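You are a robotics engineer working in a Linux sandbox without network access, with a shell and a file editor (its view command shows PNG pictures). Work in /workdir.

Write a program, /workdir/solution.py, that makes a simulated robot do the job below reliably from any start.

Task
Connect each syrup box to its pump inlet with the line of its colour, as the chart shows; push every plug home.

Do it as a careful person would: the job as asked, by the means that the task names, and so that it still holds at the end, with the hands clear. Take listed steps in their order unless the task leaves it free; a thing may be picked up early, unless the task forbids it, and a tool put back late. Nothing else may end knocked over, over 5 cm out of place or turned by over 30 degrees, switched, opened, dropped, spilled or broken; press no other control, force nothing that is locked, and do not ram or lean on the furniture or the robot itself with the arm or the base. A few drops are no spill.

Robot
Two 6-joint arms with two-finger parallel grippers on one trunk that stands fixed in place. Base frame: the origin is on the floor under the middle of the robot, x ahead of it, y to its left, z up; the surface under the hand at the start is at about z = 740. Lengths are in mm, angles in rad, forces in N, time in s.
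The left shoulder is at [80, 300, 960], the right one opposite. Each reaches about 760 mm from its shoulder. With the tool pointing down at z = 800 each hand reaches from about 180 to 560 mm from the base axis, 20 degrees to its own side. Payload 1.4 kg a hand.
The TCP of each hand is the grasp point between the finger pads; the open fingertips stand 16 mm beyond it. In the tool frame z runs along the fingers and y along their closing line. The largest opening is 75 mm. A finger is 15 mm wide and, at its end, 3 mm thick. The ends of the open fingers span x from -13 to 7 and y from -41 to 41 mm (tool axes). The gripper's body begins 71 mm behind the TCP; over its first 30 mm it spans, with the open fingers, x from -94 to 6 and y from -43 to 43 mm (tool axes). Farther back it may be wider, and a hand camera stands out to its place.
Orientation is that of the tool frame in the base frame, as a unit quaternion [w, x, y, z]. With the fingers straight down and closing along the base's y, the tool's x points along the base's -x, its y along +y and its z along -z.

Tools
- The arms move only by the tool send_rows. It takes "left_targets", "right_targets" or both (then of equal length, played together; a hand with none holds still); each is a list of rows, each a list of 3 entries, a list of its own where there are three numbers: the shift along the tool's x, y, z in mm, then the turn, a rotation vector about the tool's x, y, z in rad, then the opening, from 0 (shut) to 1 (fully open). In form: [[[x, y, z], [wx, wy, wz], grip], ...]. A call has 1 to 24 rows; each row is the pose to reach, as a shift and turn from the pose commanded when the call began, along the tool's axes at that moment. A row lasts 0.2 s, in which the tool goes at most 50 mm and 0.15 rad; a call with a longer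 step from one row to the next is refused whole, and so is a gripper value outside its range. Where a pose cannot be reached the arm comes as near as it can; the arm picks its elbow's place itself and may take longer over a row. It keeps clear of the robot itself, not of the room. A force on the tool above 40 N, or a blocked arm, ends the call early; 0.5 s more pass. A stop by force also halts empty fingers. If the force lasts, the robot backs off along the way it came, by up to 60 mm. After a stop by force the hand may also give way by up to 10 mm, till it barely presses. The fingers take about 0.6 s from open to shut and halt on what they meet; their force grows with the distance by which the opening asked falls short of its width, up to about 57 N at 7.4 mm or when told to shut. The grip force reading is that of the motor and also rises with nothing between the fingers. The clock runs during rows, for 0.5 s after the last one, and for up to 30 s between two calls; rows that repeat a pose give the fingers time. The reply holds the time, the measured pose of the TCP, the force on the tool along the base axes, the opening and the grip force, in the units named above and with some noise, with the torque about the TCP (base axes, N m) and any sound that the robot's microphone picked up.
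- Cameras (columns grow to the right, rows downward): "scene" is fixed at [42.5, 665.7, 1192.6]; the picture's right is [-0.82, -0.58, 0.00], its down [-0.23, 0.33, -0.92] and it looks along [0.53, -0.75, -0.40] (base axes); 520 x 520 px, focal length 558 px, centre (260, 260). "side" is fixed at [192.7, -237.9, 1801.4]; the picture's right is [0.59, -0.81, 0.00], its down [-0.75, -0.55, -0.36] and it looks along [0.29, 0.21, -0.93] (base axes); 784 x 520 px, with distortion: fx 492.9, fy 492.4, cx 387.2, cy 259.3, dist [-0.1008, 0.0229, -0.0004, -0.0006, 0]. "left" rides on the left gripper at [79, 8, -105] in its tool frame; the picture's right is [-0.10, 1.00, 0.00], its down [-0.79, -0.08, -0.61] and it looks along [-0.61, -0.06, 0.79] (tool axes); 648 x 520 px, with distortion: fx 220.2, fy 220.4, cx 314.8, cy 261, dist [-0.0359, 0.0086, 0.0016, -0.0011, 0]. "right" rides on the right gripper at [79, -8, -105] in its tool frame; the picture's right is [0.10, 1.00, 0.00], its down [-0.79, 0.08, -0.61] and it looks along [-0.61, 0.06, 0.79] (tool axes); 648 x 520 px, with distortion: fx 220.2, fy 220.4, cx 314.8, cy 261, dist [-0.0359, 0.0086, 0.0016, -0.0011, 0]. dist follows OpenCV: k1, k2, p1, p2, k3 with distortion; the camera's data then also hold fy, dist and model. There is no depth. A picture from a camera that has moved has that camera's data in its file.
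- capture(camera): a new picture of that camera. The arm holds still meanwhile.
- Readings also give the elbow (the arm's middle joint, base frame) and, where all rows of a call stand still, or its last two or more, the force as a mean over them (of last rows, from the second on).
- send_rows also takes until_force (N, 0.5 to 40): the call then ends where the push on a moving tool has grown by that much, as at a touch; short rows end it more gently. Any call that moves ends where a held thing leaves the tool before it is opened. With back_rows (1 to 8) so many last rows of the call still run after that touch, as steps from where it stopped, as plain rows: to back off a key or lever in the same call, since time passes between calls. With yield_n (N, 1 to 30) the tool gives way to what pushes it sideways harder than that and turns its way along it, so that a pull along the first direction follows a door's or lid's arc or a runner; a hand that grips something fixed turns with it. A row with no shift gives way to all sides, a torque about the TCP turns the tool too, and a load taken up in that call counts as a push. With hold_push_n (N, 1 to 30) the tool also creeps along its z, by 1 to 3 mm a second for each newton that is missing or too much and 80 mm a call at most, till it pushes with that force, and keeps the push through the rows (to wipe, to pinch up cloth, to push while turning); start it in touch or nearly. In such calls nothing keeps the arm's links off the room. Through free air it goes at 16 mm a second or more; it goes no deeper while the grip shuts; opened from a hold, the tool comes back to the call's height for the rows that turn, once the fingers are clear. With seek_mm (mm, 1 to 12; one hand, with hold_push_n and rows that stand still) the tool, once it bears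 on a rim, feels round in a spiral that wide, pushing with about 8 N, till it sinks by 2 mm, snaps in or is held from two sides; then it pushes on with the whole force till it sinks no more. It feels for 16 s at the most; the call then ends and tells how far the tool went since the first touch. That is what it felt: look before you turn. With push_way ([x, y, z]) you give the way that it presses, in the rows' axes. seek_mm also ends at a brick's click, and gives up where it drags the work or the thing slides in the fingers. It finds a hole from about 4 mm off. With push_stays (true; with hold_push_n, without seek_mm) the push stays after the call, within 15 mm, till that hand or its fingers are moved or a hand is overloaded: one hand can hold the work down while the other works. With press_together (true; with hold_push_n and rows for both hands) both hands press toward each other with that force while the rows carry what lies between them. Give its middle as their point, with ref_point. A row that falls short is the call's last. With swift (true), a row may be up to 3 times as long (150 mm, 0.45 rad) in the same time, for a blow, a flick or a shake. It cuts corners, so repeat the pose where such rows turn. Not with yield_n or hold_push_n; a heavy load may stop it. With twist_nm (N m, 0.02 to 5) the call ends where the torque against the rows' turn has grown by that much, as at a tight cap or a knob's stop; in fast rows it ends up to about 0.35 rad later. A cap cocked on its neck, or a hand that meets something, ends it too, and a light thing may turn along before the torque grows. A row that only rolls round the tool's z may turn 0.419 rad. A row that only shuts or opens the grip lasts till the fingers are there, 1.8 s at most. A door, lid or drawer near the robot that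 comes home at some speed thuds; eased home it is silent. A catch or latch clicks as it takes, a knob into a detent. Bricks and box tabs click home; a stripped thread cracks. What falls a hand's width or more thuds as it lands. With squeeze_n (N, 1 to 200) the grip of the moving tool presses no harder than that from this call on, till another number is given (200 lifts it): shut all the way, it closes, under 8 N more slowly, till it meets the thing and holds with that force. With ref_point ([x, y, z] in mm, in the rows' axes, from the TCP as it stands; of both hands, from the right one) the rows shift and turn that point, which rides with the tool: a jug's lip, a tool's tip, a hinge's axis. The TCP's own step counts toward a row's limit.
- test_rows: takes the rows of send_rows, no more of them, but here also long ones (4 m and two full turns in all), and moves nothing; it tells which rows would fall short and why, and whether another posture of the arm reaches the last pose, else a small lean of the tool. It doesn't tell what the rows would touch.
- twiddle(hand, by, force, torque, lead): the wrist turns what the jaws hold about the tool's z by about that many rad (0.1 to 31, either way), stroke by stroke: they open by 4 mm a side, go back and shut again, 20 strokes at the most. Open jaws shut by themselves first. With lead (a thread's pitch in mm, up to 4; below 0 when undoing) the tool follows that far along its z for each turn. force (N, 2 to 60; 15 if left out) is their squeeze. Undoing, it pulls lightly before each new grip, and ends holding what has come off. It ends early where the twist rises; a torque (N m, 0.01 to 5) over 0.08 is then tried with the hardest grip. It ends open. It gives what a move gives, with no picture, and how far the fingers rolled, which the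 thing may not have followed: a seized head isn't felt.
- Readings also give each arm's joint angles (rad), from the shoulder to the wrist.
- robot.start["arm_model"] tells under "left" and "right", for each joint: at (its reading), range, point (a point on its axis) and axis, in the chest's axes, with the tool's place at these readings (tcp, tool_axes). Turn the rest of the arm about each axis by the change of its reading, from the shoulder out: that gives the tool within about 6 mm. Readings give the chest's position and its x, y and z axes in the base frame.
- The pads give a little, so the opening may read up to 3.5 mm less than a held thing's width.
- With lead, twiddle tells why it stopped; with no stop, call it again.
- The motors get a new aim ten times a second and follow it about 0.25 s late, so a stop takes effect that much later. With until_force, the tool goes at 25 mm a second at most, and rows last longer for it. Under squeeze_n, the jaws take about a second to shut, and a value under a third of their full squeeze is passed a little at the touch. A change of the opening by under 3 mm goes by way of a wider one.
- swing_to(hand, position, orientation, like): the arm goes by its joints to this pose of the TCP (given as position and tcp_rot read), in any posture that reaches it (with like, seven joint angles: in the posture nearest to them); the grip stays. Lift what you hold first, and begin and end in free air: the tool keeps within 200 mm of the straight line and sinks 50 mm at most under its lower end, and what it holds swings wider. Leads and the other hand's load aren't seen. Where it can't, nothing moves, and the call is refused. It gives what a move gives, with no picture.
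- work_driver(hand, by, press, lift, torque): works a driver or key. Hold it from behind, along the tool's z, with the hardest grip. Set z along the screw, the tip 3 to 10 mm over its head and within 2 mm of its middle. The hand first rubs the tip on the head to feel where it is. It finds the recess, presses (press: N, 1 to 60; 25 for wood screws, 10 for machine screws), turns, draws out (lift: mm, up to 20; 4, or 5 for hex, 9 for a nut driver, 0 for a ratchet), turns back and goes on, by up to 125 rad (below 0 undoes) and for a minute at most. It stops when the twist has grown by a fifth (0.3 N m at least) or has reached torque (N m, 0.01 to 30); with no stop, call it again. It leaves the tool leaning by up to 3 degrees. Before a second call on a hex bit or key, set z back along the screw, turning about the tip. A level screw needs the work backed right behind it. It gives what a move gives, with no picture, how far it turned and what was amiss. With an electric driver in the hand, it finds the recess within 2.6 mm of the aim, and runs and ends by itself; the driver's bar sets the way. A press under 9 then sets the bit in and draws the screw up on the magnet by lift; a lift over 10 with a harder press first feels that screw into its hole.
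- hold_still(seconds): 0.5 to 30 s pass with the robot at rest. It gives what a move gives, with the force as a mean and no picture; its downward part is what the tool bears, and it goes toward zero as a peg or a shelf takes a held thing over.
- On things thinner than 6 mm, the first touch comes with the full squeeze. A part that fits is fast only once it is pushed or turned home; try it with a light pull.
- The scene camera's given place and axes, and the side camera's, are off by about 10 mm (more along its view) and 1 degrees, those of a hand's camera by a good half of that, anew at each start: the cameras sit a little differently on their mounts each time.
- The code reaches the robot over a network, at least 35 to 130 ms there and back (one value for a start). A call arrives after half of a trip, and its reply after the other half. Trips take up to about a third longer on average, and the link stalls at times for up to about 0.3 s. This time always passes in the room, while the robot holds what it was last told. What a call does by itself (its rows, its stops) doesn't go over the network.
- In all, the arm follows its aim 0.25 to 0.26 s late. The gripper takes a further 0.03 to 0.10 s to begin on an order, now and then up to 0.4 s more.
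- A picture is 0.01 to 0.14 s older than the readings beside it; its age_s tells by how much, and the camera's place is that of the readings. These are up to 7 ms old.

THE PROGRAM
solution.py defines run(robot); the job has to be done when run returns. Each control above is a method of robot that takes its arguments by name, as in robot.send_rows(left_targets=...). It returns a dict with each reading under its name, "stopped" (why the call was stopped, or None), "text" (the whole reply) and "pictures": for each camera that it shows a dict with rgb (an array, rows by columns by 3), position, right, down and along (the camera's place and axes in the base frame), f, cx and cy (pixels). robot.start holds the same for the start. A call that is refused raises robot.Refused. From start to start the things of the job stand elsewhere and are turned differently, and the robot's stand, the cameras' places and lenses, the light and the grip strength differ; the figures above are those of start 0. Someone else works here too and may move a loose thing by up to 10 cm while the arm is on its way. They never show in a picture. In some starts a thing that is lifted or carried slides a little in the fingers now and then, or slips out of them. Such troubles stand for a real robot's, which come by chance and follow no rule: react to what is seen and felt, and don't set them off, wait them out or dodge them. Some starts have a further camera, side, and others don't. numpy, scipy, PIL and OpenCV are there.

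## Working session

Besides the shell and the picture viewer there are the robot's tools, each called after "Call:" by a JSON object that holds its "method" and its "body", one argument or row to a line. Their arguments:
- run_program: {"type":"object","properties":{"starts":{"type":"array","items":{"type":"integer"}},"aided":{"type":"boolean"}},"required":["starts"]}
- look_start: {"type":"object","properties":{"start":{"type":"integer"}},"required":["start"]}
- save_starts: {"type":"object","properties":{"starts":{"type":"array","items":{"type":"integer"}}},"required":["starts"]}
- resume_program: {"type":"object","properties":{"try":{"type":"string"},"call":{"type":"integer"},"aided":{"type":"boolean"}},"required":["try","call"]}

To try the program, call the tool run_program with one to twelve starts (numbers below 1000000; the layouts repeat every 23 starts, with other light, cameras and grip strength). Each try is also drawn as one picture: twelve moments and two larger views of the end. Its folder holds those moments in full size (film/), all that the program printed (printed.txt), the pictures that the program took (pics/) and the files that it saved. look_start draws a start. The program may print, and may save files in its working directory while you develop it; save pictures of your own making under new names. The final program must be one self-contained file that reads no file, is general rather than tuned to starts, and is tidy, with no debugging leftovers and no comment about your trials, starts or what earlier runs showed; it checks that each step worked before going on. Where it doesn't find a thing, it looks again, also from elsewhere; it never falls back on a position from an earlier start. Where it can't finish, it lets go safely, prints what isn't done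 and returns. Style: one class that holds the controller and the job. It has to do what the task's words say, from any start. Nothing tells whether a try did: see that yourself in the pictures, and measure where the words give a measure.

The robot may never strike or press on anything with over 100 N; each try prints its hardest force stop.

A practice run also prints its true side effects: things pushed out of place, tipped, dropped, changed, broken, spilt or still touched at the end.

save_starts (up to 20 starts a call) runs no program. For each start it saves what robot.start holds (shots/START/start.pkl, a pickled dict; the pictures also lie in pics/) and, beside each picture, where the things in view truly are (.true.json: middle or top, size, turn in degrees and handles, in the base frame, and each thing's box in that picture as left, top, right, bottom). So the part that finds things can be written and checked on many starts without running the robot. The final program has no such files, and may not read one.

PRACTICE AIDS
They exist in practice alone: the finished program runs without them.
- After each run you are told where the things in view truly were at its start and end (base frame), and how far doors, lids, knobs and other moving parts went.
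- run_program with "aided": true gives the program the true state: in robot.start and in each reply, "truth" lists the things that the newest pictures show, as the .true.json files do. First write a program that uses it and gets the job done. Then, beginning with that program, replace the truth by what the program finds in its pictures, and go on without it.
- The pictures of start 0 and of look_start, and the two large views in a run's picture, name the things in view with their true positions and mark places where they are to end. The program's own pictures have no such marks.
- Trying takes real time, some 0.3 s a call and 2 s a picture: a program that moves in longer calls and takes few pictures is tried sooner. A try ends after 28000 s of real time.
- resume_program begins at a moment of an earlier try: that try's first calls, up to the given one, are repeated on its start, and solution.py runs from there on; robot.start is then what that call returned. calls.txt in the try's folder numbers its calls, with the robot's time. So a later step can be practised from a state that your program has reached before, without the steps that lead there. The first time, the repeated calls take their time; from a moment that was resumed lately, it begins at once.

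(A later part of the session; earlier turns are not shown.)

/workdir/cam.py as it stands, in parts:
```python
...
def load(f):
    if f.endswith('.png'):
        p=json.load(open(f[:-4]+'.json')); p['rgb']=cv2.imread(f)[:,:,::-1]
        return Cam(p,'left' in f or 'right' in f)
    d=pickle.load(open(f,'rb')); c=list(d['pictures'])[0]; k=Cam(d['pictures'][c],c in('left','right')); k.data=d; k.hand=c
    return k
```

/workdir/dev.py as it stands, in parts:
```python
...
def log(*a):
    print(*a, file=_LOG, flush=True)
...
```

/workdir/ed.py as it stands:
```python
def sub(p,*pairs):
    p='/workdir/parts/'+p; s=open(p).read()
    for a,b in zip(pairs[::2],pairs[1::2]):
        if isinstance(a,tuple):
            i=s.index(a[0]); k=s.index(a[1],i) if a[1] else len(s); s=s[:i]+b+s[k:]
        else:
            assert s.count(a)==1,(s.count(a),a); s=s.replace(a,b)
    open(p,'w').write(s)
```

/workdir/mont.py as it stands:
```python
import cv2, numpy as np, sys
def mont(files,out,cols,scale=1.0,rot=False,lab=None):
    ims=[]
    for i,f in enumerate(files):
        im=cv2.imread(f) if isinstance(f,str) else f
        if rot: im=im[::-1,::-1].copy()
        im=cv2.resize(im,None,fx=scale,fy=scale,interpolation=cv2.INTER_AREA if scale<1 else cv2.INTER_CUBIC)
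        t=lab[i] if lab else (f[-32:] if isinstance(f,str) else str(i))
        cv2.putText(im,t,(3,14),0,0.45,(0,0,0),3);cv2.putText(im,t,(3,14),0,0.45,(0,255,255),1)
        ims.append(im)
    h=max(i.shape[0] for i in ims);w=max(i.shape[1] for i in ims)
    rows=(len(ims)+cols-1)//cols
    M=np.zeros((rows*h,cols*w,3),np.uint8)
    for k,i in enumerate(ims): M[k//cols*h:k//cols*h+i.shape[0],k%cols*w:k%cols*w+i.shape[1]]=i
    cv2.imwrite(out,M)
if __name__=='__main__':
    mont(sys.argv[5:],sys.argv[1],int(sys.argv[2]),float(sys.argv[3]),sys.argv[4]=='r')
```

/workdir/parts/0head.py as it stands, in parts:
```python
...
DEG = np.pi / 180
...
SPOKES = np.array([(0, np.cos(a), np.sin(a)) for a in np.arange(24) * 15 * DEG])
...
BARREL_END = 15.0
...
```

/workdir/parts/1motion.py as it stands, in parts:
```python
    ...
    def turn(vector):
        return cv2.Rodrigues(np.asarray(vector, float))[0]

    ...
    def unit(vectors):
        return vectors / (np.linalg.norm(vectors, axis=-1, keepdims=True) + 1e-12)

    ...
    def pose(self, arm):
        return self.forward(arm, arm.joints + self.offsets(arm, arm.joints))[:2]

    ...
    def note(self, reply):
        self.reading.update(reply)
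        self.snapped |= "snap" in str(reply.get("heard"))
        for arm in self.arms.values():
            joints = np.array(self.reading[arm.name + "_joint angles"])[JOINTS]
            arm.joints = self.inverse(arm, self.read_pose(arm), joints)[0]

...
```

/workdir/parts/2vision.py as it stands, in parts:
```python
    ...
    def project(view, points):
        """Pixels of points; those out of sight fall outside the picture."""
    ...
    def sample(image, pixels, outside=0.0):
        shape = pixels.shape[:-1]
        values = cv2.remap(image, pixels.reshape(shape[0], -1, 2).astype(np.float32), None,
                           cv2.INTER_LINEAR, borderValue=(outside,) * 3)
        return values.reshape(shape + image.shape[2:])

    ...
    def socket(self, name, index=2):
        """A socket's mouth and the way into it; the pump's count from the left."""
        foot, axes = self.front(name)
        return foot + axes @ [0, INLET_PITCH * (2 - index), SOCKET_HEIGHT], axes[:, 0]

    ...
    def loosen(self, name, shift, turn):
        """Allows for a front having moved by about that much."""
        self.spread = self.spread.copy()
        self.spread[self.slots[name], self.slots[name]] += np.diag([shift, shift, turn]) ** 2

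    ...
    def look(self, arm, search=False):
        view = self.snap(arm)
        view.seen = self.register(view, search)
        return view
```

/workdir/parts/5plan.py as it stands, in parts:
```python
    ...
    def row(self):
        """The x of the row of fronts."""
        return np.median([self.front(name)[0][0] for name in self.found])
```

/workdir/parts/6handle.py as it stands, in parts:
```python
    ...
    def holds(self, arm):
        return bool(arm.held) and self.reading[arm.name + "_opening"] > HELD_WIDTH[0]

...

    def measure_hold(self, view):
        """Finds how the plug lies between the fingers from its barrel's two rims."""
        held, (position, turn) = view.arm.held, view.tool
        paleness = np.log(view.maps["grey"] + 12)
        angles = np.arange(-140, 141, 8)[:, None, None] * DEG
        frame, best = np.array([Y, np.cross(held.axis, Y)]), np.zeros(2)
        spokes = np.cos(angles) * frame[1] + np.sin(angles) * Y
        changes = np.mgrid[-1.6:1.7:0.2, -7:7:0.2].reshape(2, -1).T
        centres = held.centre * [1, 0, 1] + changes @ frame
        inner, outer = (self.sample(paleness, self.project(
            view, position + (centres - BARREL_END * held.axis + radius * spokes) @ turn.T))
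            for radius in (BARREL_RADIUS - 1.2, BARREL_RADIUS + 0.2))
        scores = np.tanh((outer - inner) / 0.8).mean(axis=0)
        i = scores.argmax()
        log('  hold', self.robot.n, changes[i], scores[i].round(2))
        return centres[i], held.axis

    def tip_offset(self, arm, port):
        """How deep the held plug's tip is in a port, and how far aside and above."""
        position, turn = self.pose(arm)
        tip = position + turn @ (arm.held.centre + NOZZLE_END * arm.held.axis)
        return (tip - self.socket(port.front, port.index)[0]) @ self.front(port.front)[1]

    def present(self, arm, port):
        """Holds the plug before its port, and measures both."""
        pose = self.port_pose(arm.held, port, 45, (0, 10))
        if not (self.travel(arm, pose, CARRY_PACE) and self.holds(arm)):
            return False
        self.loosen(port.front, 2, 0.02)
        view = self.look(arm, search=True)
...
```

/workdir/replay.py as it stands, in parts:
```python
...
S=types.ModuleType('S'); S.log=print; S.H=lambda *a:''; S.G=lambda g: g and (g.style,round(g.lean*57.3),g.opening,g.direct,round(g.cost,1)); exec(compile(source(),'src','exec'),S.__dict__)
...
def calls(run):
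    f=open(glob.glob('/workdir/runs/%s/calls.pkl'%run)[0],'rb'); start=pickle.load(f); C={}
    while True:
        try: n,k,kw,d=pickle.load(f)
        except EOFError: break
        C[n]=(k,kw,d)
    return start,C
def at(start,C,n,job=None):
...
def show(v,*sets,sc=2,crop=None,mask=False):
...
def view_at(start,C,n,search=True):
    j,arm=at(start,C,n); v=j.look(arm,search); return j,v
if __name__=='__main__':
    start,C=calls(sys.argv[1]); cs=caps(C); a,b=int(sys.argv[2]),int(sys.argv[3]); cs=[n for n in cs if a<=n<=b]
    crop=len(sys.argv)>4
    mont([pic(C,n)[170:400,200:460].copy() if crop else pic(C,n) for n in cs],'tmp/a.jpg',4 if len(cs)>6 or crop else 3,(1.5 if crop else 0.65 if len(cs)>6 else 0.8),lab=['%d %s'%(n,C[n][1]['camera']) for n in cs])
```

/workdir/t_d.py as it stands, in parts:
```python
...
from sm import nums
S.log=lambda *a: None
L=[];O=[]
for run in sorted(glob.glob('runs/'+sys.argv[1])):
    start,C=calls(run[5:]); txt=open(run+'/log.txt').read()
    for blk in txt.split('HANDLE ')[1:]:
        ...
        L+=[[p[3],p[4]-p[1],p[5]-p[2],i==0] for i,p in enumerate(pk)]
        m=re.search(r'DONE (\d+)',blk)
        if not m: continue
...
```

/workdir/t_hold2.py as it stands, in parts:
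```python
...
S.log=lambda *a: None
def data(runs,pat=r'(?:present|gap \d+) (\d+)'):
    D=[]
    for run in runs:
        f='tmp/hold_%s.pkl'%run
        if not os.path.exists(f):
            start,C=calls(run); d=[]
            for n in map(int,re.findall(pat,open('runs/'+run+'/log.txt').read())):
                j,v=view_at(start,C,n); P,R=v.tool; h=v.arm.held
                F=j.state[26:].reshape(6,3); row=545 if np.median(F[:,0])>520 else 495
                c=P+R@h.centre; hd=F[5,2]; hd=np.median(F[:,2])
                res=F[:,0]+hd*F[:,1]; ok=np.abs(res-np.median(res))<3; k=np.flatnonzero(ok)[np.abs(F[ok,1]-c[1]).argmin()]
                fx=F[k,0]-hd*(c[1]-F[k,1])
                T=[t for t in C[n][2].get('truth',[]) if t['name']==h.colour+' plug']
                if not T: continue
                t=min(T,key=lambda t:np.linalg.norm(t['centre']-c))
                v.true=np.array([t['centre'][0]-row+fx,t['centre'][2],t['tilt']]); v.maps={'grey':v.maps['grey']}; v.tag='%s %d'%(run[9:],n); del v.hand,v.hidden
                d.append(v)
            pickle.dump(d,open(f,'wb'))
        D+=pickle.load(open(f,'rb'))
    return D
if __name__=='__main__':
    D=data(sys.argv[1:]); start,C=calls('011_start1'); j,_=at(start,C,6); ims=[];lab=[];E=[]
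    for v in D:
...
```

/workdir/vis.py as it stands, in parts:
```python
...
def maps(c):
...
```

```bash
cd /workdir && cat > t_hold3.py <<'E'
from replay import *
import re,os
S.log=lambda *a: None
def data(pats):
    D=[]
    for run in sorted(r for p in pats for r in glob.glob('runs/'+p)):
        f='tmp/hold3_%s.pkl'%run[5:]
        if not os.path.exists(f):
            start,C=calls(run[5:]); txt=open(run+'/log.txt').read(); d=[]
            for blk in txt.split('HANDLE ')[1:]:
                t=blk.split(); m=re.search(r'DONE (\d+)',blk)
                if not m: continue
                blk=blk[blk.rindex(' present '):]
                ns=list(map(int,re.findall(r'(?:present|gap \d+) (\d+)',blk)))
                j,arm=at(start,C,ns[-1]); port=[p for p in j.ports if p.colour==t[2] and p.front==t[3]][0]
                j.loosen(port.front,.5,.005); j.look(arm); e=int(m[1]); fx=j.front(port.front)[0][0]-j.row()
                while C[e][0]=='capture' or C[e][2][arm.name+'_opening']>19: e-=1
                j.note(C[e][2]); P,R=j.pose(arm); mo,w=j.socket(port.front,port.index); tip=(mo+16.3*w-P)@R
                if fx<-12: continue
                held=at(start,C,ns[0])[1].held; vs=[]
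                for n in ns[:3]:
                    j,v=view_at(start,C,n,False); v.arm.held=held; v.maps={k:v.maps[k].astype('f4') for k in ('grey',)}; v.tag='%s %d'%(run[14:],n); del v.hand,v.hidden; v.rgb=v.rgb.astype('f2'); vs.append(v)
                d.append((tip,vs))
            pickle.dump(d,open(f,'wb'))
        D+=pickle.load(open(f,'rb'))
    return D
if __name__=='__main__':
    D=data(sys.argv[1:]); start,C=calls('011_start1'); j,_=at(start,C,6); ims=[];lab=[];E=[]
    for tip,vs in D:
        h=vs[0].arm.held; F=np.array([h.axis,S.Y,np.cross(h.axis,S.Y)]); e=list(F@(h.centre+31*h.axis-tip))
        for v in vs:
            v.rgb=v.rgb.astype('f4'); c,a=j.measure_hold(v)[:2]; P,R=v.tool; e+=list(F@(c+31*a-tip))
            up=np.cross(a,S.Y); sp=S.SPOKES[:,1:]@[S.Y,up]
            pts=np.vstack([c+al*a+r*sp for al,r in((15,9),(-15,9))])@R.T+P
            q=j.project(v,P+R@c).astype(int); v.rgb=255*(v.rgb/255).clip(0,1)**.7
            if abs(e[-1])>1.8 or abs(e[-3])>4.5: ims.append(show(v,pts[::2],sc=3,crop=(q[0]-35,q[1]-40,q[0]+35,q[1]+35))); lab.append(v.tag+' %.0f %.1f %.1f'%tuple(e[-3:]))
        E.append(e)
    E=np.array(E); print('prior, present, gap11, gap5'); print(np.median(E,0)); print(E.std(0)); print(np.abs(E-np.median(E,0)).max(0)); print(len(E),len(ims))
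    if ims: mont(ims[:32],'tmp/a.jpg',8,1,lab=lab)
E
python3 - <<'E'
from ed import sub
sub('6handle.py',('    def measure_hold','    def tip_offset'),'''    def measure_hold(self, view):
        """Finds how the plug lies between the fingers: its barrel's rear face shows as a dark
        disc, and the top of its front rim stands out against the socket's pale ring."""
        held, (position, turn) = view.arm.held, view.tool
        frame = np.array([held.axis, Y, np.cross(held.axis, Y)])
        shifts = np.moveaxis(np.mgrid[-18:13:1.0, -1.5:1.6:0.3, -9:9.1:0.25], 0, 3)

        def rim(end, angles, radius):
            spokes = np.outer(np.cos(angles * DEG), frame[2]) + np.outer(np.sin(angles * DEG), Y)
            points = (held.centre * [1, 0, 1] + end * BARREL_END * held.axis + shifts @ frame
                      + radius * spokes[:, None, None, None])
            return self.sample(view.maps["grey"], self.project(view, position + points @ turn.T))

        inner, outer = (rim(-1, np.arange(-140, 141, 8), RR + side) for side in (-0.7, 0.7))
        rear = np.tanh(np.log((outer + 12) / (inner + 12)) / 0.8).mean(axis=0)
        inner, outer = (rim(1, np.arange(-49, 50, 7), RF + side) for side in (-0.8, 0.8))
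        front = np.tanh((outer - inner) / np.percentile(outer, 95) / 0.4).mean(axis=0)
        rise = shifts[0, 0, :, 2] - shifts[0, 0, :, 2:]
        sight = (view.arm.camera[0] - held.centre) @ frame.T
        hidden = rise < 2 + 2 * BARREL_END * sight[2] / sight[0] + 2
        scores = (rear[..., None] + 0.5 * np.where(hidden, 0.3, front[:, :, None])
                  - PR * np.abs(rise) - PA * np.abs(shifts[..., :1]))
        best = np.unravel_index(scores.argmax(), scores.shape)
        shift = shifts[best[:3]] + Z * rise[best[2:]] / 2
        log('  hold', self.robot.n, shift, rise[best[2:]], scores.max().round(2))
        return (held.centre * [1, 0, 1] + shift @ frame,
                self.unit(2 * BARREL_END * held.axis + rise[best[2:]] * frame[2]))

''')
E
sed -i 's/^S.log=lambda \*a: None/S.log=lambda *a: None\nS.RR,S.RF,S.PR,S.PA=eval(os.environ.get("P","8.6,8.8,.01,.005"))/' t_hold3.py; time python3 t_hold3.py '013*'
```

```text
prior, present, gap11, gap5
[ 0.17  0.01  0.57  1.24  0.25 -0.05  1.37  0.31  0.29  1.49  0.31  0.24]
[2.22 0.78 0.93 3.5  0.88 3.75 3.02 0.88 1.9  2.8  0.87 0.62]
[ 6.5   1.84  3.65 12.64  2.39 12.8  10.64  2.14  9.68  8.53  2.74  1.7 ]
33 26
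real	0m27.195s
user	0m24.025s
sys	0m3.911s
```

View /workdir/tmp/a.jpg

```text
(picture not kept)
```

```bash
cd /workdir; ls runs | tail -8; cat parts/6handle.py parts/7job.py
```

```text
012_start0
012_start1
012_start3
013_start0
013_start1
013_start3
013_start4
014_start0
    # ---------------------------------------------------------------- handling

    def look_for(self, arm, plug):
        """Looks for a plug close by; gives the picture, and the plug as it lies now or None."""
        view = self.look(arm)
        self.map_table(view)
        near = [(seen.quality - np.linalg.norm(seen.centre - plug.centre) / 100, seen)
                for seen in self.find_plugs(view, plug.colour)
                if seen.quality > 0.75 and np.linalg.norm(seen.centre - plug.centre) < 130]
        log(' look_for', self.robot.n, [(p.centre - plug.centre, round(self.heading_of(p.axis) / DEG), round(p.quality, 2), round(p.fit, 2)) for _, p in near])
        return view, max(near, key=lambda pair: pair[0])[1] if near else None

    def hover(self, plug, port, grasp):
        """Goes over a plug and looks at it; gives it as it lies now, and a grasp or None."""
        arm = grasp.arm
        for _ in range(3):
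            arm.opening = grasp.opening
            if not self.travel(arm, self.grasp_pose(plug, grasp, HOVER)):
                break
            view, plug = self.look_for(arm, plug)
            grasp = plug and self.choose_grasp(plug, port, [arm])
            if not grasp:
                break
            (here, turn), (there, wanted) = self.pose(arm), self.grasp_pose(plug, grasp, HOVER)
            if (np.linalg.norm(there - here) < 25
                    and np.linalg.norm(self.turn_of(turn.T @ wanted)) < 0.4):
                self.mind_hoses(view, plug, grasp)
                return plug, grasp
        return plug, None

    def mind_hoses(self, view, plug, grasp):
        """Narrows a grasp, or keeps it over the hoses, if any lie where the fingers come down."""
        lines = sum(view.loose[colour] for colour in COLOURS if colour != plug.colour)
        position, turn = self.grasp_pose(plug, grasp, 3)
        along = self.level(self.heading_of(plug.axis))
        asides = np.r_[-21:-9, 10:22]
        spots = (position + turn @ TIP + asides[:, None, None] * np.cross(Z, along)
                 + np.arange(-6, 9, 2)[:, None] * grasp.sense * along)
        shares = self.sample(lines, self.project(view, spots)).mean(axis=1)
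        free = np.abs(asides[shares > 0.2]).min(initial=99)
        if free < 99:
            grasp.opening = 26
        grasp.height = OVER_HOSES if free < 15 else ON_TABLE
        if free < 99: log('  hoses', free)

    def clasp(self, plug, grasp):
        """Lowers the fingers round a plug and shuts them; True if they hold its barrel alone."""
        arm = grasp.arm
        rise = 11 * abs(np.sin(grasp.lean))
        for height in (grasp.height, OVER_HOSES + (grasp.height > 0) * 2):
            if not self.move(arm, self.grasp_pose(plug, grasp, height + rise), pace=8, learn=False):
                break
            width = self.grip(arm, 0)
            log('  clasp', self.robot.n, G(grasp), height, (self.pose(arm)[0] - self.grasp_pose(plug, grasp, height + rise)[0]) @ self.turn(self.heading_of(plug.axis) * Z), 'width', width)
            if HELD_WIDTH[0] < width < HELD_WIDTH[1]:
                position, turn = self.pose(arm)
                if height == ON_TABLE:
                    position[2] = TABLE + rise - (turn @ TIP)[2]
                arm.held = Record(colour=plug.colour, sense=grasp.sense,
                                  centre=(plug.centre - position) @ turn * [1, 0, 1],
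                                  axis=self.unit(plug.axis @ turn * [1, 0, 1]))
                break
            self.grip(arm, grasp.opening)
            if width < HELD_WIDTH[0]:
                break
        self.move(arm, self.grasp_pose(plug, grasp, 50), pace=18)
        return self.holds(arm)

    def pick(self, plug, port, grasp):
        """Picks up a plug; gives the grasp that holds it, or None."""
        plug, grasp = self.hover(plug, port, grasp)
        if not grasp:
            return None
        grasp.arm.opening = grasp.opening
        lowered = self.move(grasp.arm, self.grasp_pose(plug, grasp, 26), pace=20)
        return grasp if lowered and self.clasp(plug, grasp) else None

    def holds(self, arm):
        return bool(arm.held) and self.reading[arm.name + "_opening"] > HELD_WIDTH[0]

    def let_go(self, arm, retreat):
        """Opens the fingers and draws them back."""
        self.grip(arm, 30)
        arm.held = None
        position, turn = self.pose(arm)
        self.move(arm, (position + retreat, turn), pace=15)

    def set_down(self, arm, port):
        """Sets what the hand holds on the table; gives the spot if it is one fit for its port."""
        spot = self.choose_spot(arm, port) if self.holds(arm) else None
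        log(' set_down', self.robot.n, spot and (spot.centre, round(self.heading_of(spot.axis) / DEG)), self.reading[arm.name + '_opening'])
        if spot:
            position, turn = self.held_pose(arm.held, spot.centre, spot.axis)
            if not self.travel(arm, (position + 35 * Z, turn), CARRY_PACE):
                spot = None
        if self.reading[arm.name + "_opening"] < 2:
            return None
        position, turn = self.pose(arm)
        lowest = min((turn @ TIP)[2], (turn @ arm.held.centre)[2] - BARREL_RADIUS)
        for height in (0, 15, 30):
            pose = np.r_[position[:2], TABLE + height - lowest], turn
            if self.fits(arm, pose, 30, 2):
                return spot if self.move(arm, pose, pace=12, learn=False) and not height else None
        return None

    def regrasp(self, arm, port):
        """Sets the plug down, and takes it anew with fingers that stay round it meanwhile."""
        plug = self.set_down(arm, port)
        if plug and arm.held.sense > 0 and self.serves(arm, port):
            grasp = Record(arm=arm, sense=1, lean=0.0, opening=24, height=ON_TABLE, style='re', direct=True, cost=0,
                           tilt=np.arctan2(arm.held.axis[2], -arm.held.axis[0]))
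            self.grip(arm, grasp.opening)
            arm.held = None
            seen = self.tilt_over(plug, grasp, TILT / 2) and self.look_for(arm, plug)[1]
            if seen and abs((seen.centre - plug.centre) @ np.cross(Z, plug.axis)) < 8:
                plug.centre = seen.centre
                if self.tilt_over(plug, grasp, TILT) and self.clasp(plug, grasp):
                    return True
        self.let_go(arm, 45 * Z)
        return False

    def tilt_over(self, plug, grasp, tilt):
        """Gives the hand another tilt about its fingertips."""
        poses = []
        for grasp.tilt in np.linspace(grasp.tilt, tilt, 4)[1:]:
            poses.append(self.grasp_pose(plug, grasp, 2))
        return self.move(grasp.arm, *poses, pace=12, learn=False)

    def measure_hold(self, view):
        """Finds how the plug lies between the fingers: its barrel's rear face shows as a dark
        disc, and the top of its front rim stands out against the socket's pale ring."""
        held, (position, turn) = view.arm.held, view.tool
        frame = np.array([held.axis, Y, np.cross(held.axis, Y)])
        shifts = np.moveaxis(np.mgrid[-18:13:1.0, -1.5:1.6:0.3, -9:9.1:0.25], 0, 3)

        def rim(end, angles, radius):
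            spokes = np.outer(np.cos(angles * DEG), frame[2]) + np.outer(np.sin(angles * DEG), Y)
            points = (held.centre * [1, 0, 1] + end * BARREL_END * held.axis + shifts @ frame
                      + radius * spokes[:, None, None, None])
            return self.sample(view.maps["grey"], self.project(view, position + points @ turn.T))

        inner, outer = (rim(-1, np.arange(-140, 141, 8), RR + side) for side in (-0.7, 0.7))
        rear = np.tanh(np.log((outer + 12) / (inner + 12)) / 0.8).mean(axis=0)
        inner, outer = (rim(1, np.arange(-49, 50, 7), RF + side) for side in (-0.8, 0.8))
        front = np.tanh((outer - inner) / np.percentile(outer, 95) / 0.4).mean(axis=0)
        rise = shifts[0, 0, :, 2] - shifts[0, 0, :, 2:]
        sight = (view.arm.camera[0] - held.centre) @ frame.T
        hidden = rise < 2 + 2 * BARREL_END * sight[2] / sight[0] + 2
        scores = (rear[..., None] + 0.5 * np.where(hidden, 0.3, front[:, :, None])
                  - PR * np.abs(rise) - PA * np.abs(shifts[..., :1]))
        best = np.unravel_index(scores.argmax(), scores.shape)
        shift = shifts[best[:3]] + Z * rise[best[2:]] / 2
        log('  hold', self.robot.n, shift, rise[best[2:]], scores.max().round(2))
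        return (held.centre * [1, 0, 1] + shift @ frame,
                self.unit(2 * BARREL_END * held.axis + rise[best[2:]] * frame[2]))

    def tip_offset(self, arm, port):
        """How deep the held plug's tip is in a port, and how far aside and above."""
        position, turn = self.pose(arm)
        tip = position + turn @ (arm.held.centre + NOZZLE_END * arm.held.axis)
        return (tip - self.socket(port.front, port.index)[0]) @ self.front(port.front)[1]

    def present(self, arm, port):
        """Holds the plug before its port, and measures both."""
        pose = self.port_pose(arm.held, port, 45, (0, 10))
        if not (self.travel(arm, pose, CARRY_PACE) and self.holds(arm)):
            return False
        self.loosen(port.front, 2, 0.02)
        view = self.look(arm, search=True)
        log(' present', self.robot.n, port.front in view.seen, self.state[self.slots[port.front]], H(self, arm))
        arm.held.centre, arm.held.axis = self.measure_hold(view)
        return self.serves(arm, port, arm.held)

    def line_up(self, arm, port, run_up):
        """Brings the plug's tip close before its port, looking as it goes."""
        if not self.move(arm, self.port_pose(arm.held, port, 20), pace=20):
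            return False
        for gap, gain in ((11, 0.9), (5, 0.5)):
            if not self.land(arm, self.port_pose(arm.held, port, gap, AIM), run_up, gain):
                return False
            self.loosen(port.front, 0.5, 0.005)
            view = self.look(arm)
            log('  gap', gap, self.robot.n, port.front in view.seen, self.tip_offset(arm, port))
        return port.front in view.seen and self.holds(arm)

    def push(self, arm, port, offset):
        """Pushes harder and harder while the plug goes in; True once it has snapped home."""
        tip = arm.held.centre + NOZZLE_END * arm.held.axis
        way = self.socket(port.front, port.index)[1]
        force, depth, self.snapped = 3.0, self.tip_offset(arm, port)[0], False
        for step in range(25):
            pose = self.port_pose(arm.held, port, -depth, offset)
            pressed = self.press(arm, pose, tip, force * way)
            reached = self.tip_offset(arm, port)
            log('   F', force, reached, self.reading[arm.name + '_force'], self.snapped)
            progress, depth = reached[0] - depth, reached[0]
            if self.snapped or not pressed or force > 19 or step and progress < 1.3 and depth < 7:
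                break
            offset = np.clip(offset, reached[1:] - 2.5, reached[1:] + 2.5)
            force += 3.5 * (progress < 3.5 or step == 0)
        self.relax(arm)
        return self.snapped

    def plug_in(self, arm, port):
        """Pushes the held plug home and lets go of it; if that fails, the hand draws it back."""
        if not self.present(arm, port):
            return False
        run_up = self.run_up(arm, self.port_pose(arm.held, port, 0),
                             arm.held.centre + NOZZLE_END * arm.held.axis,
                             self.socket(port.front, port.index)[1])
        lined_up = False
        for offset in AIM + PECKS:
            if not (lined_up or self.line_up(arm, port, run_up)):
                break
            self.land(arm, self.port_pose(arm.held, port, -2, offset), run_up, 0)
            log('  peck', self.robot.n, offset, self.tip_offset(arm, port))
            if self.push(arm, port, offset):
                self.let_go(arm, 30 * Z - 12 * self.socket(port.front, port.index)[1])
                return True
            lined_up = self.tip_offset(arm, port)[0] < 5
            if not lined_up:
                self.loosen(port.front, 10, 0.1)
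                self.move(arm, self.port_pose(arm.held, port, 20), pace=12)
                self.look(arm, search=True)
        self.move(arm, self.port_pose(arm.held, port, 30), pace=12)
        return False

    # --------------------------------------------------------------------- job

    def look_from(self, arm, x, y, z, heading, tilt):
        """Looks with open fingers; y and heading (in degrees) count toward the arm's side."""
        if not self.travel(arm, (np.array([x, arm.side * y, z], float),
                                 self.attitude(arm.side * heading * DEG, tilt * DEG))):
            log('look_from failed')
        if arm.opening < 75:
            self.grip(arm, 75)
        view = self.look(arm, search=True)
        self.map_table(view)
        return view

    def survey(self):
        """Calibrates the cameras, finds boxes and pump, and reads the chart."""
        for arm in self.arms.values():
            self.rest(arm)
            self.calibrate_mount(self.snap(arm))
        for arm in self.arms.values():
            for outlook in SURVEY:
                self.look_from(arm, *outlook)
            if "pump" in self.found:
                x, y, _ = self.front("pump")[0]
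                self.look_from(arm, x - 80, 230, 830, 0, 38)
                self.look_from(arm, x - 50, max(arm.side * (y - 80), 40), 1090, 0, 55)
            self.look_from(arm, *OUTLOOKS[0])
        for colour, inlet in dict(red=2, yellow=3, blue=0, orange=1, green=4).items():
            self.ports += [Record(colour=colour, front=front, index=index, done=False, tries=0)
                           for front, index in ((colour, 2), ("pump", inlet))]

    def scan(self, outlook):
        """Looks over the table with both hands; gives each loose plug with its port."""
        views = [self.look_from(arm, *outlook)
                 for arm in sorted(self.arms.values(), key=lambda arm: self.pose(arm)[0][2])]
        pairs = []
        for colour in COLOURS:
            self.ground[colour] = np.max(
                [self.sample(view.loose[colour], self.project(view, GRID + 4 * Z))
                 * (view.arm.side * GRID[..., 1] > -80) for view in views], axis=0)
            ports = [port for port in self.ports if port.colour == colour and not port.done]
            if not ports:
                continue
            seen = [plug for view in views for plug in self.find_plugs(view, colour)]
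            plugs = []
            for plug in sorted(seen, key=lambda plug: plug.distance / 2000 - plug.quality):
                if plug.quality > 0.7 and all(
                        np.linalg.norm(plug.centre - other.centre) > 25 for other in plugs):
                    plugs.append(plug)
            plugs = plugs[:len(ports)]
            order = min(itertools.permutations(ports), key=lambda order: sum(
                (plug.centre[1] - self.seat(port)[0][1]) ** 2 for plug, port in zip(plugs, order)))
            pairs += zip(plugs, order)
        return pairs

    def choose(self, pairs):
        """The plug to take next, with its port and grasp; None if none can be taken."""
        options = []
        for plug, port in pairs:
            grasp = self.choose_grasp(plug, port, self.arms.values())
            log('   ?', plug.colour, port.front, plug.centre.round(), round(self.heading_of(plug.axis) / DEG), round(plug.quality, 2), G(grasp))
            if not grasp:
                continue
            covered = sum(np.all(np.abs(other.centre - self.seat(port)[0] + 30 * X)[:2] < 65)
                          for other, _ in pairs if other is not plug)
            cost = (grasp.cost + 4 * covered * grasp.direct + 1.5 * port.tries
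                    + 2 * self.setbacks(plug) + 6 * max(1.2 - plug.quality, 0)
                    + (port.front != "pump") - 1.5 * (self.row() - plug.centre[0] < 80))
            options.append((cost, plug, port, grasp))
        return min(options, key=lambda option: option[0])[1:] if options else None

    def handle(self, plug, port, grasp):
        """Takes a plug and pushes it home, or else lays it where it is easier to take."""
        arm, style = grasp.arm, grasp.style
        log('HANDLE', self.robot.n, self.reading['clock'], plug.colour, port.front, G(grasp))
        grasp = self.pick(plug, port, grasp)
        if not grasp:
            self.failed.append((plug.centre, style))
            log(' PICK FAILED')
        elif grasp.direct or self.regrasp(arm, port):
            port.done = self.plug_in(arm, port) or self.regrasp(arm, port) and self.plug_in(arm, port)
            port.tries += 1
            log(' DONE' if port.done else ' INSERT FAILED', self.robot.n)
        if arm.held:
            self.set_down(arm, port)
            self.let_go(arm, 45 * Z)

    def work(self):
        idle = 0
        for _ in range(ROUNDS):
            pairs = self.scan(OUTLOOKS[idle % len(OUTLOOKS)])
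            if all(port.done for port in self.ports) or idle > len(OUTLOOKS):
                return
            choice = self.choose(pairs)
            idle = 0 if choice else idle + 1
            if choice:
                self.handle(*choice)
```

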